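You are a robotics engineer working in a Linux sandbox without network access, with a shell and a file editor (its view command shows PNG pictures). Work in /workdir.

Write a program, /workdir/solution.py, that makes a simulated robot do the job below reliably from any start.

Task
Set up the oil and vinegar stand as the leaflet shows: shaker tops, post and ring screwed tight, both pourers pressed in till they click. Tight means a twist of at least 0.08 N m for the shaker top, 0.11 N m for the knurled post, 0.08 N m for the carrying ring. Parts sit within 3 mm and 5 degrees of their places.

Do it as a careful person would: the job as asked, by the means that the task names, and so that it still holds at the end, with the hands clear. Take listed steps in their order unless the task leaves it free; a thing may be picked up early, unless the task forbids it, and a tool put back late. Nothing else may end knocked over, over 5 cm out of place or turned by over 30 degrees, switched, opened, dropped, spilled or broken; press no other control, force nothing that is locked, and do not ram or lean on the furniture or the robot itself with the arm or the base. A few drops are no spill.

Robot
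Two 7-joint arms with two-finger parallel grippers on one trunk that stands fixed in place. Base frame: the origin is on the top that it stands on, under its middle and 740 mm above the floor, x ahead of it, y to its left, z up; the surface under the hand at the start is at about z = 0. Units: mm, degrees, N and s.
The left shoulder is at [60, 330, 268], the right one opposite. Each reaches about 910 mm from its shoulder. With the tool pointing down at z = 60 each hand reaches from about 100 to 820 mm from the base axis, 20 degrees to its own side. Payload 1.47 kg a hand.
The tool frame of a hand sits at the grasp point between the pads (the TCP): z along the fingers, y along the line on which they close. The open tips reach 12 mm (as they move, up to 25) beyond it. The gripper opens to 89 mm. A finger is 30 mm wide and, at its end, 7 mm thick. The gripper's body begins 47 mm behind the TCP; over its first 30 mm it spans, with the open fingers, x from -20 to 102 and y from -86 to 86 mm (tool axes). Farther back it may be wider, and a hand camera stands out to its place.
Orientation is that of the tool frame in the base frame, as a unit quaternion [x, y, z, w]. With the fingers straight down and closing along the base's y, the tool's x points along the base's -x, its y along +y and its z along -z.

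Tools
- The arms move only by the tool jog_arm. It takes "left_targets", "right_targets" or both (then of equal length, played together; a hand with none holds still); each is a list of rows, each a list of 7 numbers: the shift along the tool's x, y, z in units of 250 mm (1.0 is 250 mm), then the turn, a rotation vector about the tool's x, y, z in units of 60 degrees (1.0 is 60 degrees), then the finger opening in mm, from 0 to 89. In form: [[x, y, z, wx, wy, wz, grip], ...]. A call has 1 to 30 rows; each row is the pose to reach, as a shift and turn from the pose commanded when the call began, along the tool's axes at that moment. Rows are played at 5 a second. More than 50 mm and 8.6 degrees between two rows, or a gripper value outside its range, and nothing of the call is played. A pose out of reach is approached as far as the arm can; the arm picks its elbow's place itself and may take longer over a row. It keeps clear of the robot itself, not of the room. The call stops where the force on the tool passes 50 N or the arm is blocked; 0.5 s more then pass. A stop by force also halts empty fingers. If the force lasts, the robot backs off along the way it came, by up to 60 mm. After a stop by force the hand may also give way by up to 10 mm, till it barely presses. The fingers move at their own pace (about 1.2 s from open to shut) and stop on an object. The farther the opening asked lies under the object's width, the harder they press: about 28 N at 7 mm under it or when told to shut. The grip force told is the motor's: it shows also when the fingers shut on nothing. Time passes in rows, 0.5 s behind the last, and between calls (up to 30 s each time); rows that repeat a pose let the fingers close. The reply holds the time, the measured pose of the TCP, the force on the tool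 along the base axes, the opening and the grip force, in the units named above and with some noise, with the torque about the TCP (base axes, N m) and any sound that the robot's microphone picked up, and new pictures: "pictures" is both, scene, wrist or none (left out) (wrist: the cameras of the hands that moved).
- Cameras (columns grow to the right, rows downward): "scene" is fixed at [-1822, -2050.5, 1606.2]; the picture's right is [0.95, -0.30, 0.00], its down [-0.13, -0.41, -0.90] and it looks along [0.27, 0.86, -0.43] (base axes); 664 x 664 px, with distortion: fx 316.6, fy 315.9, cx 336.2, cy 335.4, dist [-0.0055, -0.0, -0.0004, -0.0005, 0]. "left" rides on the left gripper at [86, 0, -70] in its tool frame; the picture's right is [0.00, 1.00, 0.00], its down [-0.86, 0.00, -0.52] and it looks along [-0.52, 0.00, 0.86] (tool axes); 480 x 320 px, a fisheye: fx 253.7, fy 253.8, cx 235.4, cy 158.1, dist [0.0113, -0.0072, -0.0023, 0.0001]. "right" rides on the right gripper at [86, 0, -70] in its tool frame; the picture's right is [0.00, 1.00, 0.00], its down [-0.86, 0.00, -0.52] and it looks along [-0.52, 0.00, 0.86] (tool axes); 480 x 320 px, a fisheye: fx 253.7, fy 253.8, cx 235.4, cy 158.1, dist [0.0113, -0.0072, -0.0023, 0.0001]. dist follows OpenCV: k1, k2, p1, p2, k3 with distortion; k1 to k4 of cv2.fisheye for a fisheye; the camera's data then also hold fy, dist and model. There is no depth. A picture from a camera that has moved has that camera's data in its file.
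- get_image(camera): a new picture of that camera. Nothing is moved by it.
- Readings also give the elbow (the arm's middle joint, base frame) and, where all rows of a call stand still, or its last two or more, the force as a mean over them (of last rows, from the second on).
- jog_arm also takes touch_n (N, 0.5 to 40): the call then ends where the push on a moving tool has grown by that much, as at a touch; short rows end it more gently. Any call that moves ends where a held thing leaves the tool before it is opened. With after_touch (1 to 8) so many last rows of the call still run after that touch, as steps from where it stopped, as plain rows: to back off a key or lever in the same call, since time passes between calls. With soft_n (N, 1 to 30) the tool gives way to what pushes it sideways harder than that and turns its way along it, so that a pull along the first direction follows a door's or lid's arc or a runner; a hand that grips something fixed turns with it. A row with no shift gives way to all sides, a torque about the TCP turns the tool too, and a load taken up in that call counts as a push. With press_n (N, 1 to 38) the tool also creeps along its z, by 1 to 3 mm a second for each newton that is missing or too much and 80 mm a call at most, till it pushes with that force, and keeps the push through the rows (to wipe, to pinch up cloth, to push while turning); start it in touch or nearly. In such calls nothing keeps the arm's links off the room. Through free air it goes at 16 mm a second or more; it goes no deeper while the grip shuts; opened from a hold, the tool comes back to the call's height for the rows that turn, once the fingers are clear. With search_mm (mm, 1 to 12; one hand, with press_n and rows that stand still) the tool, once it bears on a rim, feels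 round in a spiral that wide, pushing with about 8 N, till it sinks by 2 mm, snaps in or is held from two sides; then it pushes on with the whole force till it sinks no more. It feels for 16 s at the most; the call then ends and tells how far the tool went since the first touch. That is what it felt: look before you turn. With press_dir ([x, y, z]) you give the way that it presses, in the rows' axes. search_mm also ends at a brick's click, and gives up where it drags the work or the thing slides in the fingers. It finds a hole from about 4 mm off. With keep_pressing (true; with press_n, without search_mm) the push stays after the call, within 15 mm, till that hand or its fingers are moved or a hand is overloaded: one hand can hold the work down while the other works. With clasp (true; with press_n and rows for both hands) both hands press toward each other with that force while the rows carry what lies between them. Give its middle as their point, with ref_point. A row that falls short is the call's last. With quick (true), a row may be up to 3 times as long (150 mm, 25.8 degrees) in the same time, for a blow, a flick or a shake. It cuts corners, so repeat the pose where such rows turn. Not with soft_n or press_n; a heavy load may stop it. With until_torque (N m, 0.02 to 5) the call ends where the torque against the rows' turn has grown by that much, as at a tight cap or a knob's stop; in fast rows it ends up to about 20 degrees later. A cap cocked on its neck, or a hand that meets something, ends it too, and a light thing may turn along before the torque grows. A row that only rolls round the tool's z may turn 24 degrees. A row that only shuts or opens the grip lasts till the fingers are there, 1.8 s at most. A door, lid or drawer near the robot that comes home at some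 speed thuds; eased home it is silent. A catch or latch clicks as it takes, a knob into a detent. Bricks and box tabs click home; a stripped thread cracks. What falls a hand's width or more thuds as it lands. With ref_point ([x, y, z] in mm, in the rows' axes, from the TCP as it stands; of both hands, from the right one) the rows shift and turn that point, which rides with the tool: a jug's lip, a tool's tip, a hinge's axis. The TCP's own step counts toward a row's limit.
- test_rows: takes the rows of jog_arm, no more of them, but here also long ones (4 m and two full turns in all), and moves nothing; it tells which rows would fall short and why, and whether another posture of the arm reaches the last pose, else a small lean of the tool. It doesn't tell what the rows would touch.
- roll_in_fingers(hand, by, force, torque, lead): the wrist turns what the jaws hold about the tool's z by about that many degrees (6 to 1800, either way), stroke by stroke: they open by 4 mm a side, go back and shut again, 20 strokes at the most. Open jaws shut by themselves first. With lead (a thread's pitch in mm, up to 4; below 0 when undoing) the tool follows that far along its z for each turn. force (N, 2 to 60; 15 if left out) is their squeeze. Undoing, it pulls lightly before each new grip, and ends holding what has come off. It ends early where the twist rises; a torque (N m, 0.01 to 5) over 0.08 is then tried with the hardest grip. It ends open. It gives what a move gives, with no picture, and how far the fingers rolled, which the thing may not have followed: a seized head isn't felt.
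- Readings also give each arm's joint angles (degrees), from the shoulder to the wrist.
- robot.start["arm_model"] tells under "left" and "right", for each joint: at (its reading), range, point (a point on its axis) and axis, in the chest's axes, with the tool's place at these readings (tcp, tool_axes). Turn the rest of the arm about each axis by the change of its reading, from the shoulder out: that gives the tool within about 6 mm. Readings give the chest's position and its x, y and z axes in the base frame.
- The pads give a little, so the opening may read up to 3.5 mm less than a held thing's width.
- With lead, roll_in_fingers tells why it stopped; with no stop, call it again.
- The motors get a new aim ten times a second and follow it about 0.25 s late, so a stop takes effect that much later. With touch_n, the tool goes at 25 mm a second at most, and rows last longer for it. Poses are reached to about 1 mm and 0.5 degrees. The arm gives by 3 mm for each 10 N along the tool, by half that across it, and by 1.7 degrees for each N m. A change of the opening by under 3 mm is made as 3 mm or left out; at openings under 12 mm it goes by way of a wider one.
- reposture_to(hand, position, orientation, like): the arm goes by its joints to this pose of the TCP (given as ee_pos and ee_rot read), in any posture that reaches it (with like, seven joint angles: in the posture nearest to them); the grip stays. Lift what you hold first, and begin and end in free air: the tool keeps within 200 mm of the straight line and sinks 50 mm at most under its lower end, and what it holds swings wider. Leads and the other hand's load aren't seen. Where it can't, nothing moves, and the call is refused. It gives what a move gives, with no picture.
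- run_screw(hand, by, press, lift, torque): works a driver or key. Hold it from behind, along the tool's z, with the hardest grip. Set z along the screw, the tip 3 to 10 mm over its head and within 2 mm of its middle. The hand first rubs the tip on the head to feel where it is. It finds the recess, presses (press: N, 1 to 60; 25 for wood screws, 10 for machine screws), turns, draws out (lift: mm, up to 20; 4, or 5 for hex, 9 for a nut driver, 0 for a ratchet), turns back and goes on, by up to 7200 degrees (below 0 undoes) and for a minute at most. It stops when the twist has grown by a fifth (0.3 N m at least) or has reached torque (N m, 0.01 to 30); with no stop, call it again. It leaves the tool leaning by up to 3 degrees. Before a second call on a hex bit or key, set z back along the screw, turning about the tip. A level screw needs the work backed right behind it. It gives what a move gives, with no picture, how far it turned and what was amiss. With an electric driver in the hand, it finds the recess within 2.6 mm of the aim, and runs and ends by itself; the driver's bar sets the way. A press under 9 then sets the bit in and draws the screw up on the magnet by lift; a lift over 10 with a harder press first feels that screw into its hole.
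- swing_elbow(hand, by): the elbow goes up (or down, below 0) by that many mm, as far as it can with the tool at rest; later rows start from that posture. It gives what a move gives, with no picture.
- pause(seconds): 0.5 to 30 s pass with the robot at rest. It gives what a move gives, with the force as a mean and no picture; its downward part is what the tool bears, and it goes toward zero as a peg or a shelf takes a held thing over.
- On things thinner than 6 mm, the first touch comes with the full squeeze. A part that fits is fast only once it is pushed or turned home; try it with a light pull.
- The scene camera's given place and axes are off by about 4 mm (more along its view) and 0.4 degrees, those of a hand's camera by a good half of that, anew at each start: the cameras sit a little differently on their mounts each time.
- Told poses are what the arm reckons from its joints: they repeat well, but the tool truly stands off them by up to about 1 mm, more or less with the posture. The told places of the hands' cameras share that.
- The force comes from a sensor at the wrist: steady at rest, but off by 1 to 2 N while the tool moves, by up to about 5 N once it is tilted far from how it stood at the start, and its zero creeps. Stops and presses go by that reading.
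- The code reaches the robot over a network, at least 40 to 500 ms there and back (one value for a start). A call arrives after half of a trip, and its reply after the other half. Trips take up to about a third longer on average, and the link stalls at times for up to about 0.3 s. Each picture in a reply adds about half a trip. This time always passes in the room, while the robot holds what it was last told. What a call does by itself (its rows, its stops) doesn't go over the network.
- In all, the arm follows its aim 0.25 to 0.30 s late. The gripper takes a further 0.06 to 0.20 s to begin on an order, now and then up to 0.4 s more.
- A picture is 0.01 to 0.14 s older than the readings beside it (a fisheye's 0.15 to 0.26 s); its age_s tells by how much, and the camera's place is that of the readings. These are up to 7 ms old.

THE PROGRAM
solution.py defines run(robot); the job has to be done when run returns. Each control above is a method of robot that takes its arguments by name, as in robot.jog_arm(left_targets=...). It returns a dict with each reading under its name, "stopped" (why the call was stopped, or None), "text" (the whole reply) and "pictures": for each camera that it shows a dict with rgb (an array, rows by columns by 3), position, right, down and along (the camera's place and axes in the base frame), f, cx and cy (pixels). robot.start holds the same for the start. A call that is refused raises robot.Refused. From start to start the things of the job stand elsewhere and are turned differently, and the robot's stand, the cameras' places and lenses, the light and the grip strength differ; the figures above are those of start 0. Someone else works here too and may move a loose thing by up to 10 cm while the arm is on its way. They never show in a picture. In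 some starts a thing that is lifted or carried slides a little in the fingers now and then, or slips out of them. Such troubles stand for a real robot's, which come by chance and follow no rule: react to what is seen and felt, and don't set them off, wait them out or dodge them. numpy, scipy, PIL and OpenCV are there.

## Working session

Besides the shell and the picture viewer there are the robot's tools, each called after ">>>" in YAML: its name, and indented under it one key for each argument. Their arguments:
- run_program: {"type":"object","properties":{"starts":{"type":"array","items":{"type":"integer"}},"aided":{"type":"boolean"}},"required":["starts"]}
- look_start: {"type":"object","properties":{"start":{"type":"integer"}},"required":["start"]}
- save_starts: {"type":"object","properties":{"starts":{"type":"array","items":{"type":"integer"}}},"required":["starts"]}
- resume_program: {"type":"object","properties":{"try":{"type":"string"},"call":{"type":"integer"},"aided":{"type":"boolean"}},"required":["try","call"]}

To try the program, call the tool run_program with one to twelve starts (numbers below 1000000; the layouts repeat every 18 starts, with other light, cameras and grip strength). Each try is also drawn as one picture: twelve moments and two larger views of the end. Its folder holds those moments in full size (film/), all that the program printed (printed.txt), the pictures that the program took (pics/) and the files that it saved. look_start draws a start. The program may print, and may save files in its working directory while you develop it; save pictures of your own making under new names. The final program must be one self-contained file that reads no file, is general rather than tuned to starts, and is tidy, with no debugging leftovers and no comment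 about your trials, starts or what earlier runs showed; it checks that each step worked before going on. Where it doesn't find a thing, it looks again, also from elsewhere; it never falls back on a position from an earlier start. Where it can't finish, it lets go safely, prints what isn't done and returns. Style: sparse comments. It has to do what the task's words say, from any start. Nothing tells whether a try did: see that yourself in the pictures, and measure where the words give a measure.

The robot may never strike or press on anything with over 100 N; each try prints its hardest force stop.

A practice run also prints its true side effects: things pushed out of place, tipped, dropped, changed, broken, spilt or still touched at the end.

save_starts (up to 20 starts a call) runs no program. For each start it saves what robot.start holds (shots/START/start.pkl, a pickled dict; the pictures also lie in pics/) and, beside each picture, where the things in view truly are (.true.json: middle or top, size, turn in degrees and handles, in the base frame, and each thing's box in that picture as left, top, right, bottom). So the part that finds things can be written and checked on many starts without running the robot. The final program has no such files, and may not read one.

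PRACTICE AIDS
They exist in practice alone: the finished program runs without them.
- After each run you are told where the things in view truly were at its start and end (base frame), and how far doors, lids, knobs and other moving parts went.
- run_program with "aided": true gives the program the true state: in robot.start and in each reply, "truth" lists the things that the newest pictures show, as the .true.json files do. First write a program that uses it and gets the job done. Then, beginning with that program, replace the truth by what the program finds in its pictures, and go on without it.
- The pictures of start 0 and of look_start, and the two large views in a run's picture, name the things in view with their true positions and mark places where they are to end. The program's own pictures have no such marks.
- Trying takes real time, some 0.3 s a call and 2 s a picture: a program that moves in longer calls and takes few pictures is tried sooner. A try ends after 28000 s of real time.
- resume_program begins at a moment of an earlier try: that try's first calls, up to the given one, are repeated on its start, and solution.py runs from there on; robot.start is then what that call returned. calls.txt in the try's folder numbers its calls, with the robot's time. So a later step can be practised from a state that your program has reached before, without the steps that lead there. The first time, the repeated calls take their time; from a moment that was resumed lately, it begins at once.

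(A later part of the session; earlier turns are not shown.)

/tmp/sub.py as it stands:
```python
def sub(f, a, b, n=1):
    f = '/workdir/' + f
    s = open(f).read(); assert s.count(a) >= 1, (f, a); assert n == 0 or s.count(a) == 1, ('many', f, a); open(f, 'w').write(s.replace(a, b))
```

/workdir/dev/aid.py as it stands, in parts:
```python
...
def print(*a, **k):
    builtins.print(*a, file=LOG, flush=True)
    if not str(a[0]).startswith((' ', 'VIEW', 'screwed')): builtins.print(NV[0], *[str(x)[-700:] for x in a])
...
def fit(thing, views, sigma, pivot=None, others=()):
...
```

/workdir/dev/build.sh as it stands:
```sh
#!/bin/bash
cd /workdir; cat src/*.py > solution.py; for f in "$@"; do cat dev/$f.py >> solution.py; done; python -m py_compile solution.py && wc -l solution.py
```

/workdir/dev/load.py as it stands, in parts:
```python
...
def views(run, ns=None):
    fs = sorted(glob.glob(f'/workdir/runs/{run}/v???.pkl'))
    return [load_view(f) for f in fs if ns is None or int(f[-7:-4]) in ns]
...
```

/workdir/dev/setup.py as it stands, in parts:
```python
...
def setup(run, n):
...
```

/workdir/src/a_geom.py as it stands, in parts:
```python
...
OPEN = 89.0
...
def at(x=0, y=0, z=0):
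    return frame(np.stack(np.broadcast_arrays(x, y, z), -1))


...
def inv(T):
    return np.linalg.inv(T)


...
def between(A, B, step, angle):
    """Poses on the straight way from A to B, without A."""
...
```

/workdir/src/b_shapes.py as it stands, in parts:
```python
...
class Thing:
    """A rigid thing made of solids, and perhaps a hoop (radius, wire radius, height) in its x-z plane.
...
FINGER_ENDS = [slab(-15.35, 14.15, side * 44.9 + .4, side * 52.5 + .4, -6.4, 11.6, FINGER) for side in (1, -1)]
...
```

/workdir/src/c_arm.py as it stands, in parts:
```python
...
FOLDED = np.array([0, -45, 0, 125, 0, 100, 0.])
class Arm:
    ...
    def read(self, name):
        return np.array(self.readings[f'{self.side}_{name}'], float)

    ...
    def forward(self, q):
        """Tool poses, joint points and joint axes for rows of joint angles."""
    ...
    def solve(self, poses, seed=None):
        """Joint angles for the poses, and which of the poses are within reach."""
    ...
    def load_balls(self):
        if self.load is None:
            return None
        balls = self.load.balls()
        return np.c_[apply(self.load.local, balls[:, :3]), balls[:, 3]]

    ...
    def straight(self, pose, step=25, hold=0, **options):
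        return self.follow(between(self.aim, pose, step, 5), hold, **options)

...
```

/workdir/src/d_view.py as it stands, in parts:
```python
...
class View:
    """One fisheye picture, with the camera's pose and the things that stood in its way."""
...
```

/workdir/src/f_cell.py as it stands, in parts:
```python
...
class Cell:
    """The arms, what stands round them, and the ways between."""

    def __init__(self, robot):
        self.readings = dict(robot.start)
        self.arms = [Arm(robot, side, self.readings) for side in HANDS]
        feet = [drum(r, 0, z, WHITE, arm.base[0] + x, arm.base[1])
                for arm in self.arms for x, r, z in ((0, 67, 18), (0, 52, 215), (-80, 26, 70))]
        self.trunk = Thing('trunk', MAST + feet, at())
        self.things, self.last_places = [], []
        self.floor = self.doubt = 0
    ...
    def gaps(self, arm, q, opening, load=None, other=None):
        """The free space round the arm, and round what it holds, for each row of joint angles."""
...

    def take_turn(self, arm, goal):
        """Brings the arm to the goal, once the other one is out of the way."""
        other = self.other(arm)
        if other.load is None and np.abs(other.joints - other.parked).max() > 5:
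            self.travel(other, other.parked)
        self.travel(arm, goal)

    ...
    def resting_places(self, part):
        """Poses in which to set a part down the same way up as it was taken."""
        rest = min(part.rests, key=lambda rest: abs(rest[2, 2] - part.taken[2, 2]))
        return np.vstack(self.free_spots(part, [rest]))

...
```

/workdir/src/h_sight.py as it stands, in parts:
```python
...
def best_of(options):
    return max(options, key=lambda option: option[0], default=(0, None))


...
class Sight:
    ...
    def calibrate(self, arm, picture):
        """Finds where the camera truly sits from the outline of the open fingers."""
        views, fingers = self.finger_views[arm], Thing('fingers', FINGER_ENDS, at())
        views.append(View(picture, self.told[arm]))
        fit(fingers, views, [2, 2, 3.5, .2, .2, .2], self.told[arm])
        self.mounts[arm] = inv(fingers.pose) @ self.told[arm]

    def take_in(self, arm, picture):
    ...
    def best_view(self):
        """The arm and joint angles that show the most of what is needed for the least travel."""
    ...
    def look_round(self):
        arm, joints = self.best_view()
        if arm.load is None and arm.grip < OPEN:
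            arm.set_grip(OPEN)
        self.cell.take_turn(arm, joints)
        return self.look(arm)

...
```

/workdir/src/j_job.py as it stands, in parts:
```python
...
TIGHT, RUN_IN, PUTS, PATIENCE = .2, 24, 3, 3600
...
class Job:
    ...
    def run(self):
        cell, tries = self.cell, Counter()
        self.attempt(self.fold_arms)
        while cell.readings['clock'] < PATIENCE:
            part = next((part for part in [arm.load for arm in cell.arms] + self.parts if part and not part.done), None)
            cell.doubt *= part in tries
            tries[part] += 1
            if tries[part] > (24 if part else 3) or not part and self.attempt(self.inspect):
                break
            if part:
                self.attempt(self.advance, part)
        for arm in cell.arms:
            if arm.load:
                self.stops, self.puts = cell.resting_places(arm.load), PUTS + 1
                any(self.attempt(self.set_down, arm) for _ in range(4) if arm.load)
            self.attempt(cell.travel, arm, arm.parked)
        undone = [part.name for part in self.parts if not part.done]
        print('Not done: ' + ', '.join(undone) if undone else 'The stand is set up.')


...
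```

```bash
cd /workdir && cat src/a_geom.py src/b_shapes.py src/d_view.py
```

```text
"""Sets up the oil and vinegar stand: finds the parts with the hand cameras, then fits them in the leaflet's order."""
from collections import Counter, namedtuple
from copy import copy

import cv2
import numpy as np
from scipy.sparse.csgraph import dijkstra
from scipy.spatial.distance import cdist
from scipy.spatial.transform import Rotation

HANDS = ('left', 'right')
OPEN = 89.0
FRONT, WALL = -390, 490  # the table's edges, from the middle of the stand
UP = np.array([0, 0, 1.])
RNG = np.random.default_rng(0)


class Trouble(Exception):
    """A step did not go as planned."""


# ---------------------------------------------------------------- poses (4 x 4, mm and degrees)

def unit(v):
    return v / (np.linalg.norm(v, axis=-1, keepdims=True) + 1e-12)


def frame(position=(0, 0, 0), turn=(0, 0, 0)):
    position, turn = np.broadcast_arrays(np.asarray(position, float), np.asarray(turn, float))
    T = np.tile(np.eye(4), turn.shape[:-1] + (1, 1))
    T[..., :3, :3] = Rotation.from_rotvec(np.radians(turn).reshape(-1, 3)).as_matrix().reshape(turn.shape + (3,))
    T[..., :3, 3] = position
    return T


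def at(x=0, y=0, z=0):
    return frame(np.stack(np.broadcast_arrays(x, y, z), -1))


def rot_y(angle):
    return frame(turn=np.multiply.outer(angle, [0, 1, 0]))


def rot_z(angle):
    return frame(turn=np.multiply.outer(angle, [0, 0, 1]))


def turn_of(T):
    return Rotation.from_matrix(T[..., :3, :3]).as_rotvec(degrees=True)


def inv(T):
    return np.linalg.inv(T)


def apply(T, points):
    return points @ np.swapaxes(T[..., :3, :3], -1, -2) + T[..., None, :3, 3]


def length(v):
    return np.linalg.norm(v, axis=-1)


def angle_between(a, b):
    return np.degrees(np.arccos(np.clip(np.sum(unit(a) * unit(b), -1), -1, 1)))


def pointing_down(yaw, pitch=0):
    """A positive pitch raises the camera's side of the hand."""
    return rot_z(yaw) @ rot_y(180 + np.asarray(pitch))


def between(A, B, step, angle):
    """Poses on the straight way from A to B, without A."""
    D = inv(A) @ B
    shift, turn = D[:3, 3], turn_of(D)
    n = int(max(length(shift) / step, length(turn) / angle)) + 1
    share = np.arange(1, n + 1)[:, None] / n
    return A @ frame(share * shift, share * turn)


# ---------------------------------------------------------------- shapes

WHITE, BLACK, GREEN, RED, BRASS, WOOD, TABLE, FINGER, HOLE, UNSEEN, INNER = range(11)
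# How a material stands out at its outline: the change of red, green and blue. The first four take any contrast.
OUTLINED = (FINGER,)
TINTS = np.zeros((11, 3))
TINTS[[BRASS, WOOD, FINGER, HOLE]] = [.7, .7, -1.4], [1.4, -.7, -.7], [-.6, -.6, -.6], [-.6, -.6, -.6]


def slab(x0, x1, y0, y1, z0, z1, kind=WHITE):
    """A solid is an upright box or cone: middle x, y, z, half sizes, lower and upper radius, material."""
    return [(x0 + x1) / 2, (y0 + y1) / 2, (z0 + z1) / 2, abs(x1 - x0) / 2, abs(y1 - y0) / 2, (z1 - z0) / 2, 0, 0, kind]


def square(half, z0, z1, kind=WHITE, x=0, y=0):
    return slab(x - half, x + half, y - half, y + half, z0, z1, kind)


def drum(r, z0, z1, kind=WHITE, x=0, y=0):
    return [x, y, (z0 + z1) / 2, 0, 0, (z1 - z0) / 2, r, r, kind]


def cones(outline, kind=WHITE):
    return [[0, 0, (z0 + z1) / 2, 0, 0, (z1 - z0) / 2, r0, r1, kind] for (r0, z0), (r1, z1) in zip(outline, outline[1:])]


def distance_to(solids, points):
    d = points[:, None] - solids[:, :3]
    radius = solids[:, 6] + (solids[:, 7] - solids[:, 6]) * np.clip(.5 + .5 * d[..., 2] / solids[:, 5], 0, 1)
    dx, dy, dz = np.moveaxis(np.abs(d) - solids[:, 3:6], -1, 0)
    across = np.hypot(np.maximum(dx, 0), np.maximum(dy, 0)) + np.minimum(np.maximum(dx, dy), 0) - radius
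    return (np.hypot(np.maximum(across, 0), np.maximum(dz, 0)) + np.minimum(np.maximum(across, dz), 0)).min(-1)


def along_line(a, b, spacing):
    n = max(1, int(length(b - a) / spacing))
    return a + (np.arange(n)[:, None] + .5) / n * (b - a)


def round_about(radius, spacing):
    a = np.linspace(0, 2 * np.pi, max(8, int(2 * np.pi * radius / spacing)), endpoint=False)
    return np.c_[np.cos(a), np.sin(a), 0 * a]


def on_solids(solids, turns, heights):
    """Points on the walls of the solids, at so many turns round them and at heights from -1 to 1."""
    ring = np.c_[np.cos(2 * np.pi * turns), np.sin(2 * np.pi * turns), 0 * turns]
    radius = solids[..., 6] + (heights + 1) / 2 * (solids[..., 7] - solids[..., 6])
    box = ring / np.abs(ring).max(1, keepdims=True) + heights[:, None] * UP
    return solids[..., :3] + ring * radius[..., None] + box * solids[..., 3:6]


def solid_edges(solid, eye, spacing):
    """Rows of point, direction, outward direction and material along the edges of a solid that face the eye.
    A solid that hardly tapers has a rim at its wider end, a true cone has none."""
    middle, (a, b, c, r0, r1), kind = solid[:3], solid[3:8], int(solid[8])
    creases, lines = [], []
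    if a:
        corners = middle + np.array([[a, b, 0], [-a, b, 0], [-a, -b, 0], [a, -b, 0]])
        for p, q in zip(corners, np.roll(corners, 1, 0)):
            face = unit(np.cross(UP, q - p))
            creases += [(along_line(p, q, spacing) + c * end, face, end) for end in (UP, -UP)]
            creases.append((along_line(p - c * UP, p + c * UP, spacing), face, unit(p - q)))
    else:
        if abs(r1 - r0) < .2:
            ring = round_about(r0, spacing)
            creases += [(middle + r * ring + c * end, ring, end) for r, end in ((r1, UP), (r0, -UP)) if r == max(r0, r1)]
        e = eye - middle
        cosine = ((r0 + r1) / 2 + e[2] * (r1 - r0) / (2 * c)) / (np.hypot(*e[:2]) + 1e-9)
        for sign in (1, -1) if abs(cosine) < .98 else ():
            heading = np.arctan2(e[1], e[0]) + sign * np.arccos(cosine)
            side = np.array([np.cos(heading), np.sin(heading), 0])
            p, q = middle - c * UP + r0 * side, middle + c * UP + r1 * side
            lines.append((along_line(p, q, spacing), unit(q - p), side))
    for points, one, two in creases:
        points, one, two = np.broadcast_arrays(points, one, two)
        facing = [np.sum((eye - points) * face, 1) > 0 for face in (one, two)]
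        keep = facing[0] ^ facing[1] if kind in OUTLINED else facing[0] | facing[1]
        lines.append((points[keep], np.cross(one, two)[keep], one[keep] if kind == HOLE else (one + two)[keep]))
    return [np.hstack(np.broadcast_arrays(*line, kind))[:, :10] for line in lines]


class Thing:
    """A rigid thing made of solids, and perhaps a hoop (radius, wire radius, height) in its x-z plane.
    It may ride on a host. Its pose is None while it is not found. It counts as found in one of its rests
    when a share of its edges as great as its sharpness shows in the pictures."""
    host = hoop = last_seen = None
    rests, hunches = [at()], []
    sharpness, sheen, handled, front = .6, np.inf, False, FRONT

    def __init__(self, name, solids, pose=None):
        self.name, self.solids, self.local, hoop = name, np.array(solids, float), pose, self.hoop
        self.hull = self.solids
        if hoop:
            outer = hoop[0] + hoop[1]
            self.hull = np.vstack([self.solids, slab(-outer, outer, -hoop[1], hoop[1], hoop[2] - outer, hoop[2] + outer, BRASS)])
        half = self.hull[:, 3:6] + self.hull[:, 6:8].max(1, keepdims=True) * [1, 1, 0]
        self.low, self.high = (self.hull[:, :3] - half).min(0), (self.hull[:, :3] + half).max(0)
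        self.shell = on_solids(self.hull[:, None], np.tile(np.arange(16) / 16, 3), np.repeat([-1, 0, 1], 16))
        self.skin, self.skin_kinds = self.spread_skin(length(half) * np.where(self.hull[:, 8] <= TABLE, 1, 1e-6))

    def spread_skin(self, shares, n=64):
        """Points spread evenly just under the surface, and their materials."""
        i = np.arange(n)
        solids = self.hull[np.searchsorted(np.cumsum(shares) / shares.sum(), (i + .5) / n)]
        solids[:, 3:8] = np.maximum(.96 * solids[:, 3:8] - 1, solids[:, 3:8] / 2)
        points = on_solids(solids, i * .618, np.clip(4 * (i * .414 % 1) - 2, -1, 1))
        if self.hoop:
            on_hoop = solids[:, 3] > 0
            points[on_hoop] = self.hoop[0] * round_about(on_hoop.sum(), 6.28)[:, [0, 2, 1]] + [0, 0, self.hoop[2]]
        return points, solids[:, 8].astype(int)

    def posed_skin(self, poses):
        """The skin's points, and which show their material: a shiny thing mirrors the table but for its top."""
        points = apply(poses, self.skin)
        return points, points[..., 2] > points[..., 2].max(-1, keepdims=True) - self.sheen

    @property
    def pose(self):
        if self.host is None:
            return self.local
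        return None if self.host.pose is None else self.host.pose @ self.local

    @pose.setter
    def pose(self, pose):
        self.local = pose if self.host is None else inv(self.host.pose) @ pose

    def place_on(self, base):
        """The pose on a thing that carries this one, directly or not; None if it does not."""
        if self is base:
            return at()
        below = self.host.place_on(base) if isinstance(self.host, Thing) else None
        return None if below is None else below @ self.local

    def ride_on(self, host):
        pose, self.host = self.pose, host
        self.pose = pose

    @property
    def middle(self):
        return apply(self.pose, (self.low + self.high)[None] / 2)[0]

    def distance(self, points, far=100, solids=None):
        local = apply(inv(self.pose), points.reshape(-1, 3))
        near = ((local > self.low - far) & (local < self.high + far)).all(1)
        d = np.full(len(local), 1e3)
        d[near] = distance_to(self.hull if solids is None else solids, local[near])
        return d.reshape(points.shape[:-1])

    def hides(self, points, eye):
        middle, size = self.middle, length(self.high - self.low) / 2
        way = unit(eye - points)
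        nearest = np.sum((middle - points) * way, 1)
        passing = length(points + nearest[:, None] * way - middle) < size
        steps = np.maximum(nearest[passing, None] - size, 0) + np.linspace(1, 2 * size, int(min(size, 70)))
        steps = np.minimum(steps, length(eye - points[passing])[:, None])
        hidden = np.zeros(len(points), bool)
        samples = points[passing, None] + steps[..., None] * way[passing, None]
        hidden[passing] = (self.distance(samples, 0, self.solids) < -.3).any(1)
        return hidden

    def edges(self, eye, spacing):
        out = [line for solid in self.solids if solid[8] not in (TABLE, UNSEEN) for line in solid_edges(solid, eye, spacing)]
        if self.hoop:
            ring = round_about(self.hoop[0], spacing)[:, [0, 2, 1]]
            core, tangent = ring * self.hoop[0] + [0, 0, self.hoop[2]], np.cross(ring, [0, 1, 0])
            for side in np.multiply.outer([1, -1], unit(np.cross(tangent, eye - core))):
                out.append(np.hstack(np.broadcast_arrays(core + self.hoop[1] * side, tangent, side, BRASS))[:, :10])
        return np.vstack(out)

    def balls(self):
        out = []
        for x, y, z, a, b, c, r0, r1, _ in self.hull:
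            r = max(a, b, r0, r1)
            if c > 2:
                out += [[x, y, z + dz, r] for dz in np.linspace(-1, 1, int(c / r) + 1) * max(c - r, 0)]
        return np.array(out)


class Ground:
    """The table with things on it, as a map of heights."""

    def __init__(self, things):
        self.heights = np.zeros((2000, 2000), np.float32)
        for points in sorted((p for thing in things for p in apply(thing.pose, thing.shell)), key=lambda p: p[:, 2].max()):
            cv2.fillConvexPoly(self.heights, cv2.convexHull(np.int32(points[:, :2] + 1000)), points[:, 2].max())

    def depth(self, points):
        """How far the points lie under the surface."""
        x, y = np.moveaxis(np.int32(points[..., :2] + 1000).clip(0, 1999), -1, 0)
        return self.heights[y, x] - points[..., 2]

    def settle(self, thing, poses):
        return at(z=self.depth(apply(poses, thing.skin)).max(-1) + 1) @ poses


def tip_reach(opening):
    """How far the finger tips lie beyond the TCP."""
    return np.sqrt(55 ** 2 - (opening / 2 - 9) ** 2) - 30


FINGER_ENDS = [slab(-15.35, 14.15, side * 44.9 + .4, side * 52.5 + .4, -6.4, 11.6, FINGER) for side in (1, -1)]


def hand_solids(opening):
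    tip, y = tip_reach(opening), opening / 2
    return [slab(-22, 22, -50, 50, -120, -42)] + [solid for side in (1, -1) for solid in (
        slab(-16.5, 16.5, side * (y - .5), side * (y + 12), tip - 50, tip + 1),
        slab(-20, 20, side * (y + 1), side * (y + 44), tip - 110, tip - 42))]


def hand_balls(opening):
    tip, y = tip_reach(opening), opening / 2
    finger = [[x, y + 3.5, tip - 3.5, 3.5] for x in (-12, 0, 12)]
    finger += [[x, y + 6.5, tip - dz, 7] for x in (-9, 9) for dz in (18, 32, 46)]
    finger += [[0, y + 12, tip - 58, 15], [0, y + 31, tip - 73, 16], [0, 30, -68, 24], [0, 22, -110, 32]]
    body = [[0, 0, -68, 24], [-38, 0, -101, 24], [88, 0, -80, 24], [58, 0, -110, 18], [0, 0, -155, 48],
            [0, 0, -205, 42], [0, 0, -250, 45]]
    return np.vstack([finger, np.multiply(finger, [1, -1, 1, 1]), body])


# ---------------------------------------------------------------- pictures

SWELL = .3


def told_pose(picture):
    pose = at(*picture['position'])
    pose[:3, :3] = Rotation.from_matrix(np.transpose([picture[k] for k in ('right', 'down', 'along')])).as_matrix()
    return pose


class View:
    """One fisheye picture, with the camera's pose and the things that stood in its way."""

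    def __init__(self, picture, pose, blockers=()):
        self.pose, self.blockers = pose, blockers
        self.focal, self.centre = np.array([picture['f'], picture['fy']]), np.array([picture['cx'], picture['cy']])
        self.lens = np.r_[picture['dist'][::-1], 1]
        self.image = 130 * np.log(cv2.GaussianBlur(np.asarray(picture['rgb'], np.float32), (0, 0), .6) + 30)

    @property
    def eye(self):
        return self.pose[:3, 3]

    def project(self, points):
        p = (points - self.eye) @ self.pose[:3, :3]
        r = np.hypot(p[..., 0], p[..., 1]) + 1e-9
        angle = np.arctan2(r, p[..., 2])
        bent = angle * np.polyval(self.lens, np.minimum(angle, 1.2) ** 2)
        return p[..., :2] * (bent / r)[..., None] * self.focal + self.centre

    def pixels(self):
        return np.dstack(np.indices(self.image.shape[:2])[::-1])

    def rays(self):
        p = (self.pixels() - self.centre) / self.focal
        angle = bent = length(p)[..., None] + 1e-9
        for _ in range(3):
            angle = bent / np.polyval(self.lens, angle ** 2)
        return np.dstack([p * np.sin(angle) / bent, np.cos(angle)]) @ self.pose[:3, :3].T

    def inside(self, uv, border=3):
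        size = np.array(self.image.shape[1::-1]) - 1
        return ((uv > border) & (uv < size - border)).all(-1) & (length((uv - self.centre) / self.focal) < 1.04)

    def sample(self, image, uv):
        uv = uv.astype(np.float32)
        return cv2.remap(image, uv[..., 0], uv[..., 1], cv2.INTER_LINEAR, borderMode=cv2.BORDER_REPLICATE)

    def silhouette(self, shells):
        mask = np.zeros(self.image.shape[:2], np.uint8)
        for points in shells:
            points = points[angle_between(points - self.eye, self.pose[:3, 2]) < 85]
            if len(points) > 2:
                cv2.fillConvexPoly(mask, cv2.convexHull(np.rint(self.project(points)).astype(np.int32)), 1)
        return mask

    def covered(self, things, grow=2, kind=None):
        """The pixels that the things, or their solids of one kind, cover."""
        mask = np.zeros(self.image.shape[:2], np.uint8)
        for thing in things:
            shells = apply(thing.pose, thing.shell if kind is None else thing.shell[thing.hull[:, 8] == kind])
            mask |= self.silhouette(np.maximum(shells, [-np.inf, -np.inf, 0]))
        return cv2.dilate(mask, np.ones((2 * grow + 1,) * 2, np.uint8)) > 0

    def visible_edges(self, thing, others):
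        spacing = max(1.5, length(thing.middle - self.eye) / 80)
        edges = thing.edges(apply(inv(thing.pose), self.eye[None])[0], spacing)
        world = apply(thing.pose, edges[:, :3])
        keep = self.inside(self.project(world))
        for blocker in [thing, *self.blockers, *others]:
            keep[keep] = ~blocker.hides(world[keep], self.eye)
        edges = edges[keep]
        uv, normals = self.outline(thing.pose, edges)
        for kind in np.unique(edges[:, 9]):
            body = self.silhouette(apply(thing.pose, thing.shell[:len(thing.solids)][thing.solids[:, 8] == kind]))
            edges[(edges[:, 9] == kind) & (self.sample(body, (uv + 2 * normals)[None])[0] > 0), 9] = INNER
        return edges

    def outline(self, pose, edges):
        """Where the edge points fall, and their outward normals."""
        points, tangents, outward = np.hsplit(edges[:, :9], 3)
        uv, ahead, out = self.project(apply(pose, np.stack([points, points + .2 * tangents, points + .2 * outward])))
        normals = unit(ahead - uv) @ [[0, 1], [-1, 0]]
        return uv, normals * np.sign(np.sum(normals * (out - uv), 1, keepdims=True))

    def across_edges(self, pose, edges, reach):
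        """The edge points' places and normals, and the contrast at half-pixel steps along these."""
        (uv, normals), tints = self.outline(pose, edges), TINTS[edges[:, 9].astype(int)]
        offsets = np.arange(-reach - .5, reach + .75, .5)
        colours = self.sample(self.image, uv[:, None] + offsets[:, None] * normals[:, None])
        if reach < 5:  # on the log scale a blurred edge would shift toward its dark side
            colours = np.exp(colours / 130)
            colours *= 130 / colours.mean(1, keepdims=True)
        drop = colours[:, :-2] - colours[:, 2:]
        plain = np.where(tints.any(1), .3, 1)[:, None] * length(drop)
        return uv, normals, np.maximum(np.sum(drop * tints[:, None], -1), plain)


def nearest_edge(contrast):
    """Offset in pixels and contrast of the best peak near the middle of each row."""
    n, size = contrast.shape
    offsets = (np.arange(size) - size // 2) / 2
    peak = np.zeros((n, size))
    middle = contrast[:, 1:-1]
    peak[:, 1:-1] = middle * ((middle >= contrast[:, :-2]) & (middle > contrast[:, 2:]))
    best = np.clip(np.argmax(np.sqrt(peak) * np.exp(-offsets ** 2 / 4), 1), 1, size - 2)
    a, b, c = (contrast[np.arange(n), best + k] for k in (-1, 0, 1))
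    return offsets[best] + np.clip((c - a) / (4 * (2 * b - a - c) + 1e-6), -.3, .3), peak[np.arange(n), best]


def fit(thing, views, sigma, pivot=None, others=()):
    """Moves the thing, by shifts and turns of about sigma in the pivot's axes, till its edges meet the pictures'.
    Returns the share of its visible edges that found one, or NaN if it is out of sight."""
    pivot = at(*thing.middle) if pivot is None else pivot
    start, sigma, move = inv(pivot) @ thing.pose, np.array(sigma, float), np.zeros(6)

    def posed(moves):
        return pivot @ frame(moves[..., :3] * sigma[:3], moves[..., 3:] * sigma[3:]) @ start

    def measure(reach):
        slopes, contrasts = [], []
        for view, edges in seen:
            uv, normals, contrast = view.across_edges(thing.pose, edges, reach)
            shifted = view.project(apply(posed(move + .01 * np.eye(6)), edges[:, :3]))
            slopes.append(np.sum((shifted - uv) * normals, -1).T / .01)
            contrasts.append(contrast)
        return np.vstack(slopes), np.vstack(contrasts)

    for spread in (1.1, .3):
        seen = [(view, edges) for view in views if len(edges := view.visible_edges(thing, others))]
        if sum(len(edges) for _, edges in seen) < 12:
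            return np.nan
        slopes, contrast = measure(40)
        some = RNG.permutation(len(slopes))[:350]
        slopes, contrast = slopes[some] * spread, contrast[some] / (contrast[some] + 20)
        scale, best = np.sqrt(np.mean(np.sum(slopes ** 2, 1))), np.zeros((1, 6))
        for share in (1, .35, .12):
            blur = np.clip(.5 * share * scale, 1, 5)
            score = cv2.GaussianBlur(contrast, (0, 1), blur) - .7 * cv2.GaussianBlur(contrast, (0, 1), 3 * blur + 4)
            trials = np.vstack([best, best[RNG.integers(len(best), size=1200)] + share * RNG.normal(size=(1200, 6))])
            columns = np.clip(np.rint(2 * trials @ slopes.T + 80).astype(int), 0, 160)
            merit = score[np.arange(len(slopes)), columns].mean(1) - .001 * np.sum((move + spread * trials) ** 2, 1)
            best = trials[np.argsort(-merit)[:10]]
        move = move + spread * best[0]
        thing.pose = posed(move)
    for _ in range(4):
        slopes, contrast = measure(3)
        offset, strength = nearest_edge(contrast)
        weight = strength / (strength + 15) / (1 + (offset / .6) ** 2) ** 2
        weighted = slopes.T * weight
        # A shift of all edges outward or inward may be blur, so it tells little of the distance.
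        weighted -= np.outer(weighted.sum(1), weight) / (weight.sum() + SWELL ** -2)
        move = move + np.linalg.solve(weighted @ slopes + np.eye(6), weighted @ offset - move)
        thing.pose = posed(move)
    inner = np.vstack([edges for _, edges in seen])[:, 9] == INNER
    return np.average((np.abs(offset) < 1) & (strength > 7), weights=np.where(inner, .3, 1))
```

```bash
cd /workdir && cat src/e_parts.py; cat dev/aid.py dev/lost.py dev/setup.py; cat /tmp/t3.py
```

```text
# ---------------------------------------------------------------- the things of the job

# A part is gripped at spot, where it is width wide, with the finger tips depth beyond that point.
# Pitch 0 is a hand that comes down the spot's z axis; one that comes from the side sits higher by shift.
Hold = namedtuple('Hold', 'spot width depth shift pitches')
FROM_ABOVE = (0, 15, -15, 30, -30, 45, 60, 75, 90, 105)
ANY_WAY = (0, 30, -30, 45, -45, 60, -60, 75, -75, 90, -90, 105, -105, 120, -120, 135, -135, 150, -150, 180)


class Part(Thing):
    """A part with z along its axis and a seat on its base. The first hold serves to fit it, the others only to move
    it, and finish to drive it home. It enters its seat by overlap and then goes home by travel.
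    Its guises are the turns about its axis in which it looks different; turned end for end about its waist,
    it looks most alike."""
    rolls = spins = np.arange(0, 360, 15)
    turns = travel = turned = 0
    spills, home, finish, taken, guises = False, False, None, None, [0]

    def __init__(self, name, base, seat, colour=WHITE):
        super().__init__(name, [[*solid[:8], colour if colour == BLACK else solid[8] or colour] for solid in self.solids])
        self.base, self.seat, self.end_for_end = base, seat, at(z=2 * self.waist) @ rot_y(180)

    @property
    def done(self):
        return self.host is self.base and (self.home or not self.finish)

    def trade_places(self, twin):
        self.local, twin.local, self.handled, twin.handled = twin.local, self.local, twin.handled, self.handled


class Shaker(Part):
    solids = [square(17.05, .9, 45.9), drum(12.2, 45.9, 57), drum(9.6, 56, 57, HOLE)]
    holds = [Hold(at(z=37), 34, 9, 0, FROM_ABOVE), Hold(at(z=25), 34, 9, 0, ANY_WAY)]
    rolls = spins = np.arange(0, 360, 90)
    rests = [at(), at(z=17) @ rot_y(90)]
    overlap, spills, sharpness, waist = 16, True, .5, 23.5


class Top(Part):
    solids = [drum(15.9, -.3, 14.4), drum(12, 14.4, 17, UNSEEN), drum(13.8, -.3, .7, HOLE)]
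    holds = [Hold(at(z=9), 32.8, 5, 14, FROM_ABOVE), Hold(at(z=8), 32.8, 6, 0, ANY_WAY)]
    rests = [at(), at(z=16.5) @ rot_y(90), at(z=17) @ rot_y(180)]
    overlap, turns, travel, sheen, waist, finish = 5, 1.5, 3.5, 5, 8.5, holds[0]

    def spread_skin(self, shares):
        ring = round_about(16, 6.28)
        return np.vstack([r * ring + z * UP for r, z in ((10, 1), (15, 6), (15, 10), (10, 16))]), np.full(64, WHITE)


class Post(Part):
    solids = [drum(9.7, 0, 14.8, BRASS), drum(5.8, 14.8, 106, BRASS), drum(9.8, 106, 128.6, BRASS),
              drum(3.2, 128.6, 139.5, BRASS), drum(4.8, 0, 1, HOLE)]
    holds = [Hold(at(z=118), 20, 9, 0, FROM_ABOVE),
             *(Hold(at(z=z), width, 7, 0, ANY_WAY) for z, width in ((118, 20), (75, 12), (45, 12), (8, 20)))]
    rests = [at(z=5), at(z=9) @ rot_y(89.4)]
    overlap, turns, travel, sharpness, waist, finish = 7.5, 3, 4, .58, 65, holds[0]


class Ring(Part):
    solids, hoop = [drum(8.7, 0, 13.5, BRASS), drum(5, 13.5, 18, UNSEEN)], (16.8, 3.15, 36)
    holds = [Hold(at(z=36), 40.7, 6, -5, (98, 90, 82, 105)), Hold(at(z=7), 17.6, 7, 0, ANY_WAY),
             Hold(frame([0, 0, 28], [-8, 0, 0]) @ rot_y(90), 57, 6, 0, (90, -90, 75, -75, 105, -105))]
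    rolls, guises = np.array([90, 270]), range(0, 180, 15)
    rests = [at(z=10.6) @ rot_y(98) @ rot_z(90)]
    overlap, turns, travel, sharpness, waist, finish = 6, 3, 4, .52, 36, Hold(at(z=36), 6.5, 4, 0, ())


class Bottle(Part):
    solids = [*cones([(22.45, 0), (22.35, 70), (20.8, 81), (16.1, 89), (10.7, 95), (10.8, 116)]), drum(8.6, 115, 116, HOLE)]
    holds = [Hold(at(z=106), 22, 8, 6, FROM_ABOVE), Hold(at(z=55), 45.5, 12, 0, ANY_WAY)]
    rests = [at(), at(z=23) @ rot_y(90)]
    overlap, spills, sharpness, waist = 20, True, .4, 50


class Pourer(Part):
    solids = [*cones([(5.9, 0), (8.1, 17.4)], WOOD), drum(10.9, 17.4, 28.5), *cones([(3.8, 28.5), (1.7, 62)])]
    holds = [Hold(at(z=23), 21.6, 8, 11, (90, 82, 98, 75, 105)), Hold(at(z=23), 21.6, 8, 0, ANY_WAY)]
    rests = [at(z=11) @ rot_y(90)]
    overlap, travel, sharpness, waist = 15, 1, .67, 23
    finish = Hold(at(z=28.5), 13, -4, 0, ())


class Leaflet(Thing):
    """A folded sheet that stands like a tent behind the stand; z runs up its front."""
    solids = [slab(-210, 210, 0, 1, 0, 305), slab(-209, 209, 2, 100, 0, 290, UNSEEN), slab(-220, 220, 0, 1, -13, -12, TABLE),
              *(slab(x, x + 1, 0, 1, 5, 45, TABLE) for x in (-221, 220))]
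    rests = [frame([0, -95, 0], [-29.5, 0, 0])]
    sharpness, front = .72, 110


class Block(Thing):
    solids, sharpness = [slab(-100, 100, -28, 28, 0, 20, WOOD)], .7


SQUARE_SEATS = [(-45.5, -36.2), (45.5, -36.2)]
ROUND_SEATS = [(-58.2, 30), (58.2, 30)]
STUD = (0, 12)
PLINTH = [slab(-100, 100, -70, 70, 17.8, 18.8), slab(-99, 99, -69, 69, 0, 17, UNSEEN),
          drum(3.5, 19, 31.5, BRASS, *STUD),
          *(square(20.2, 19, 36.2, BRASS, *xy) for xy in SQUARE_SEATS),
          *(drum(26.5, 19, 40.2, BRASS, *xy) for xy in ROUND_SEATS)]
MAST = [drum(52, 0, 45), drum(38, 45, 92), slab(-105, 72, -25, 25, 90, 110),
        *(slab(-60 - z / 4, 42 - z / 4.5, -20, 20, z, z + 130) for z in range(110, 900, 130))]




# ======== dev aid
import pickle, time, traceback
np.set_printoptions(precision=1, suppress=True, linewidth=250)
import builtins
LOG = open('log.txt', 'w')
def print(*a, **k):
    builtins.print(*a, file=LOG, flush=True)
    if not str(a[0]).startswith((' ', 'VIEW', 'screwed')): builtins.print(NV[0], *[str(x)[-700:] for x in a])
FITS = []; TRUTH = []; NV = [0]; T0 = time.process_time()
_call = Arm.call
NC = [0]
def call(self, tool, **o):
    NC[0] += 1
    if NC[0] > 900: raise RuntimeError('call cap')
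    try: r = _call(self, tool, **o)
    except Trouble: print('  REFUSED', tool, np.round(self.joints), np.round(o.get('like', [])), np.round(o.get('position', []))); raise
    extra = {k: v for k, v in r.items() if not k.startswith(('left_', 'right_', 'chest', 'stopped', 'left joints', 'right joints')) and k not in ('text', 'pictures', 'truth', 'clock')}
    if tool != 'pause':
        rows = o.get(self.side + '_targets', [])
        print(f"  {r['clock']:.0f} {self.side[0]} {tool[:3]}{len(rows) or ''}", {k: v for k, v in o.items() if k in ('touch_n', 'until_torque', 'search_mm')} or '', self.pose[:3, 3], 'q', np.round(self.joints).astype(int), 'w', self.width, 'F', self.read('wrist_force'), 'Tz %.2f' % self.read('wrist_torque')[2], (r['stopped'] or '').replace('stopped in ', '')[:75], extra or '')
    return r
Arm.call = call
_take = Sight.take_in
def take_in(self, arm, p):
    v = _take(self, arm, p); v.truth = list(TRUTH); v.n = NV[0]
    import sys
    if sys._getframe(1).f_code.co_name != 'look': return v
    NV[0] += 1; v.n = NV[0]; why = sys._getframe(2).f_code.co_name; why = sys._getframe(3).f_code.co_name if why == 'look_round' else why
    print('VIEW', v.n, why, arm.side, 'cpu %.0f' % (time.process_time() - T0))
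    pickle.dump(dict(picture={**p, 'rgb': cv2.imencode('.png', p['rgb'])[1]}, pose=v.pose, tcp=arm.pose, side=arm.side, why=why, truth=v.truth, width=arm.width,
                     blockers=[(b.name, b.solids, b.pose) for b in v.blockers], things=[(t.name, t.pose, getattr(t.host, 'name', getattr(t.host, 'side', None))) for t in self.cell.things]), open(f'v{v.n:03d}.pkl', 'wb'))
    return v
Sight.take_in = take_in
def vs_truth(thing, truth):
    ts = [t for t in truth if thing.name in t['name']]
    if not ts: return ''
    t = min(ts, key=lambda t: length(t['centre'] - thing.middle)); return f"truth {t['centre']} {t['yaw']} {t['tilt']} err {thing.middle - t['centre'] if thing.name != 'leaflet' else (thing.pose - true_pose(t))[:3, 3]}"
_verify = Sight.verify
def verify(self, *a):
    QUIET[0] = True; r = _verify(self, *a); QUIET[0] = False; return r
Sight.verify = verify
_adopt = Sight.adopt
def adopt(self, thing, support, pose):
    r = _adopt(self, thing, support, pose)
    if r:
        msg = vs_truth(thing, [t for e in self.evidence[::-1] for t in e.view.truth]); u = round(support, 2)
        print('refound' if thing.handled else '  found', thing.name, len(self.evidence), u, thing.middle, np.round(angle_between(thing.pose[:3, 2], UP)), msg)
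        ts = [length(t['centre'] - thing.middle) for e in self.evidence for t in e.view.truth if thing.name in t['name']]
        if ts and min(ts) > (40 if thing.name == 'leaflet' else 8) and thing.name != 'plinth': print('BAD FIND', thing.name, u, thing.middle, msg)
    return r
Sight.adopt = adopt
_lower = Job.lower
def lower(self, arm, seat, *a):
    h = _lower(self, arm, seat, *a); print('  dab', arm.load.name, 'h %.1f' % h, 'fit %.1f' % (arm.load.pose - seat)[2, 3]); DAB[0] += 1; return h
Job.lower = lower
DAB = [0]
_dab = Job.dab_in
def dab_in(self, arm, *a):
    DAB[0] = 0
    try: _dab(self, arm, *a)
    finally:
        if DAB[0] > 1: print('dabs', arm.load.name, DAB[0])
Job.dab_in = dab_in
_lose = Sight.lose
def lose(self, thing):
    import sys
    print('lose', thing.name, 'in', sys._getframe(1).f_code.co_name, thing.middle, vs_truth(thing, TRUTH)); return _lose(self, thing)
Sight.lose = lose
_screw = Job.screw
def screw(self, part):
    try: _screw(self, part)
    finally: print('screwed', part.name, part.turned)
Job.screw = screw
_fit = fit
def fit(thing, views, sigma, pivot=None, others=()):
    if thing.name != 'fingers' and not QUIET[0]:
        FITS.append(dict(view=views[-1].n, name=thing.name, solids=thing.solids, before=thing.pose, sigma=sigma, pivot=pivot, others=[(o.name, o.pose) for o in others], held=isinstance(thing.host, Arm))); pickle.dump(FITS, open('fits.pkl', 'wb'))
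    before = thing.pose; u = _fit(thing, views, sigma, pivot, others); d = thing.pose @ inv(before)
    if thing.name == 'fingers': print('    cal', round(u, 2), thing.pose[:3, 3]); return u
    if not QUIET[0]:
        msg = vs_truth(thing, views[-1].truth)
        print('    fit', thing.name, round(u, 2), 'moved', thing.pose[:3, 3] - before[:3, 3], turn_of(d), msg)
    return u
QUIET = [False]
_run = run
def run(robot):
    _get = robot.get_image
    def get_image(**k):
        r = _get(**k); TRUTH[:] = r.get('truth') or []; return r
    robot.get_image = get_image
    try: _run(robot)
    except Exception: print(traceback.format_exc())
    print('cpu', time.process_time() - T0)
def true_pose(t):
    c, name = np.array(t['centre'], float), t['name']
    if 'leaflet' in name: return at(c[0], c[1], 0) @ rot_z(t['yaw']) @ Leaflet.rests[0]
    if t['tilt'] < 3 or not any(k in name for k in ('ring', 'pourer', 'bottle', 'shaker', 'post')):
        return at(c[0], c[1], t['foot_top_z'][0]) @ rot_z(t['yaw'])
    if 'ring' in name: return at(*c) @ rot_z(t['yaw'] - 90) @ rot_y(t['tilt']) @ rot_z(90) @ at(z=-28.3)
    return at(*c) @ rot_z(t['yaw'] + 180) @ rot_y(t['tilt']) @ at(z=-t['size'][2] / 2)

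_cs = Job.check_stand
def check_stand(self, view):
    for arm in self.cell.arms:
        if arm.load and not hasattr(type(arm.load), 'forced'):
            type(arm.load).forced = True; raise self.sight.lose(self.plinth)
    return _cs(self, view)
Job.check_stand = check_stand
exec(open('/workdir/dev/restudy.py').read().split("if __name__")[0])
def setup(run, n):
    job = job_for(int(run.split('start')[-1])); cell = job.cell
    v = views(run, [n])[0]
    for t, (_, P, h) in zip(cell.things, v.d['things']): t.pose = P
    for t, (_, P, h) in zip(cell.things, v.d['things']):
        if h not in (None, 'left', 'right') and P is not None: t.ride_on(t.base)
    cell.set_table(cell.things[0].pose)
    return job, v
import pickle,glob,sys
for run in sys.argv[1:]:
    last=None
    for f in sorted(glob.glob(f'/workdir/runs/{run}/v???.pkl')):
        v=pickle.load(open(f,'rb')); p=[t for t in v['truth'] if 'plinth' in t['name']]
        if p:
            s=[*p[0]['centre'][:2],p[0]['yaw']%360]
            if last and max(abs(a-b) for a,b in zip(s,last))>1.5: print(run,f[-7:-4],v['why'],last,s)
            last=s
```

```bash
cd /workdir && awk '/^VIEW 87 /,/^VIEW 89 /' runs/056_start72/log.txt | cut -c1-260; echo; awk '/^VIEW 111 /,/^VIEW 113 /' runs/056_start74/log.txt | cut -c1-260
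```

```text
VIEW 87 bring_over left cpu 103
    fit pourer 0.84 moved [-0.8  0.   0. ] [-0.1  0.3 -0. ] truth [336.0, 8.0, 194.0] 14.0 0 err [-0.8  0.3 -2. ]
lose plinth in check_stand [304.8 -49.5  19.9] truth [305.0, -50.0, 20.0] -90.0 0 err [-0.2  0.5 -0.1]
the plinth is not where it was
  820 l rep  [349.9   0.6 210.7] q [  25   23   -1  103   45  101 -132] w 21.6 F [-0.3  0.  -0.5] Tz 0.00  {'head pan, tilt': [-8.5, 64.6]}
  821 l rep  [292.4 -28.3 198.9] q [  43   10    5  110   16   82 -111] w 21.6 F [12.1 14.5 14.6] Tz 0.63  {'head pan, tilt': [-8.5, 64.6]}
  823 l rep  [ 220.2 -112.6  247.3] q [ 57  -2  17 116 -10  65 -92] w 21.6 F [ 0.   0.7 -0.6] Tz -0.02  {'head pan, tilt': [-8.5, 64.6]}
VIEW 88 search left cpu 103
  825 l rep  [191.2  -8.4 288.9] q [ 74 -22   2 129 -11  75 -79] w 21.6 F [-0.2  0.9 -0.5] Tz -0.03  {'head pan, tilt': [-8.5, 64.6]}
VIEW 89 search left cpu 104

VIEW 111 bring_over left cpu 130
    fit pourer 0.82 moved [-0.9 -0.5 -0.2] [-0.6  0.5 -0.1] truth [511.0, -32.0, 194.0] 50.0 0 err [ 0.6  0.6 -1.6]
lose plinth in check_stand [453.4  -1.8  20.3] truth [450.0, -5.0, 20.0] 180.0 0 err [3.4 3.2 0.3]
the plinth is not where it was
  1194 l rep  [459.4 -73.3 174.6] q [  26   45    4   71   39   97 -121] w 21.5 F [11.5 -2.5  0.8] Tz -0.75  
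  1195 l rep  [ 489.3 -139.6  272.6] q [  46   36    2   59    1   86 -106] w 21.5 F [-0.5  0.6  0.5] Tz 0.00  
VIEW 112 search left cpu 130
  1198 l rep  [509.4 -59.3 344.9] q [  38   29    2   58    3   94 -114] w 21.5 F [0.4 0.5 0.5] Tz 0.01  
VIEW 113 search left cpu 131
```

```bash
cd /workdir && cat > /tmp/e.py <<'EOF'
exec(open('/tmp/sub.py').read())
sub('src/f_cell.py', '''    def take_turn(self, arm, goal):''', '''    def rise(self, arm):
        """Lifts the hand straight up for as long as it lacks room and gains some."""
        poses = at(z=np.arange(0, 260, 20)) @ arm.aim
        q, ok = arm.solve(poses, arm.joints)
        gains = np.diff(self.gaps(arm, q, arm.width, arm.load_balls()).clip(max=10)) * ok[1:]
        steps = np.argmin(np.r_[gains > 1, False])
        if steps:
            arm.straight(poses[steps])

    def take_turn(self, arm, goal):''')
sub('src/h_sight.py', '''        arm, joints = self.best_view()
''', '''        for arm in self.cell.arms:
            self.cell.rise(arm)
        arm, joints = self.best_view()
''')
sub('src/h_sight.py', '''        views, fingers = self.finger_views[arm], Thing('fingers', FINGER_ENDS, at())
        views.append(View(picture, self.told[arm]))
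        fit(fingers, views, [2, 2, 3.5, .2, .2, .2], self.told[arm])
        self.mounts[arm] = inv(fingers.pose) @ self.told[arm]
''', '''        views, trials = self.finger_views[arm], [Thing('fingers', FINGER_ENDS, at()) for _ in range(3)]
        views.append(View(picture, self.told[arm]))
        fingers = best_of((fit(each, views, [2, 2, 3.5, .2, .2, .2], self.told[arm]), each) for each in trials)[1]
        self.mounts[arm] = inv(fingers.pose) @ self.told[arm]
''')
EOF
python /tmp/e.py && dev/build.sh aid lost
```

```text
1836 solution.py
```

```bash
cd /workdir && export OMP_NUM_THREADS=1 && cat dev/restudy.py | head -30; cat > /tmp/t.py <<'EOF'
exec(open('/workdir/dev/setup.py').read())
job, v = setup('056_start72', 87); cell = job.cell
cell.floor = 265
for arm in cell.arms:
    for q in FOLDED, arm.parked, np.array([0,-14, 0, 88, 0, 106, 0.]):
        print(arm.side, q, arm.forward(q[None])[0][0,:3,3], cell.gaps(arm, q[None], OPEN, other=FOLDED), cell.gaps(arm, q[None], 20, other=FOLDED))
EOF
python /tmp/t.py
```

```text
exec(open('/workdir/dev/load.py').read()); exec(open('/workdir/dev/truthpose.py').read())
if os.environ.get('PATCH'): exec(open(os.environ['PATCH']).read())
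def job_for(s):
    st = pickle.load(open(f'/workdir/shots/{s % 18}/start.pkl', 'rb'))
    return Job(type('R', (), dict(start=st, Refused=Exception)))
def err(th, vs):
    ts = [t for v in vs for t in v.truth if th.name in t['name']]
    if not ts: return -1
    return min(length((th.pose - true_pose(t))[:3, 3]) if th.name == 'leaflet' else length((t['centre'] - th.middle)[:2]) for t in ts)
if __name__ == '__main__':
  for run in sys.argv[1:]:
    for folder in sorted(glob.glob(f'/workdir/runs/{run}*')):
        s = int(folder.split('start')[-1]); job = job_for(s); cell, sight = job.cell, job.sight; t0 = time.time()
        vs = []; line = {}
        for f in sorted(glob.glob(folder + '/v???.pkl'))[:14]:
            v = load_view(f)
            if v.d['why'] in ('pick', 'bring_over'): break
            vs.append(v); v.evidence = Evidence(v, cell.found()); sight.study(v)
            for th in cell.found(): line.setdefault(th, len(vs))
            if len(cell.found()) == len(cell.things): break
        out = [f"{th.name.split()[-1] if th.name != 'shaker top' else 'top'}@{line[th]}:{err(th, vs):.0f}" + '!!!' * int(err(th, vs) > 9) if th in line else th.name + ' MISSING' for th in cell.things]
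        print(os.path.basename(folder), len(vs), f'{time.time() - t0:.0f}s', ' '.join(out), flush=True)
left [  0. -45.   0. 125.   0. 100.   0.] [289.5  329.86 401.4 ] [30.45] [30.45]
left [-20. -14.   0.  88.   0. 106.   0.] [401.74 454.32 487.19] [69.01] [69.01]
left [  0. -14.   0.  88.   0. 106.   0.] [423.7  329.86 487.19] [69.01] [69.01]
right [  0. -45.   0. 125.   0. 100.   0.] [ 289.47 -330.14  401.3 ] [30.42] [30.42]
right [-40. -14.   0.  88.   0. 106.   0.] [ 338.57 -564.05  487.09] [68.99] [68.99]
right [  0. -14.   0.  88.   0. 106.   0.] [ 423.67 -330.15  487.09] [68.99] [68.99]
```

```bash
cd /workdir && cat > /tmp/e.py <<'EOF'
exec(open('/tmp/sub.py').read())
sub('src/f_cell.py', '''        """Lifts the hand straight up for as long as it lacks room and gains some."""
        poses = at(z=np.arange(0, 260, 20)) @ arm.aim
        q, ok = arm.solve(poses, arm.joints)
        gains = np.diff(self.gaps(arm, q, arm.width, arm.load_balls()).clip(max=10)) * ok[1:]
        steps = np.argmin(np.r_[gains > 1, False])
        if steps:
''', '''        """Lifts the hand straight up above the floor; where it cannot get so high, the floor is lowered to it."""
        poses = at(z=np.arange(0, 260, 20)) @ arm.aim
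        q, ok = arm.solve(poses, arm.joints)
        gaps = self.gaps(arm, q, arm.width, arm.load_balls()).clip(max=10)
        steps = np.argmin(np.r_[(np.diff(gaps) > 1) & ok[1:], False])
        self.floor = np.clip(self.floor + gaps[steps], 0, self.floor)
        if steps:
''')
sub('src/f_cell.py', '''    """The arms, what stands round them, and the ways between."""
''', '''    """The arms, what stands round them, and the ways between. While things are missing, the hands keep above a floor
    as high as these."""
''')
sub('src/j_job.py', '''            if arm.load:
                self.stops, self.puts = cell.resting_places(arm.load), PUTS + 1
''', '''            if arm.load:
                self.stops, self.puts, cell.floor = cell.resting_places(arm.load), PUTS + 1, 0
''')
EOF
python /tmp/e.py && dev/build.sh aid lost
```

```text
1838 solution.py
```

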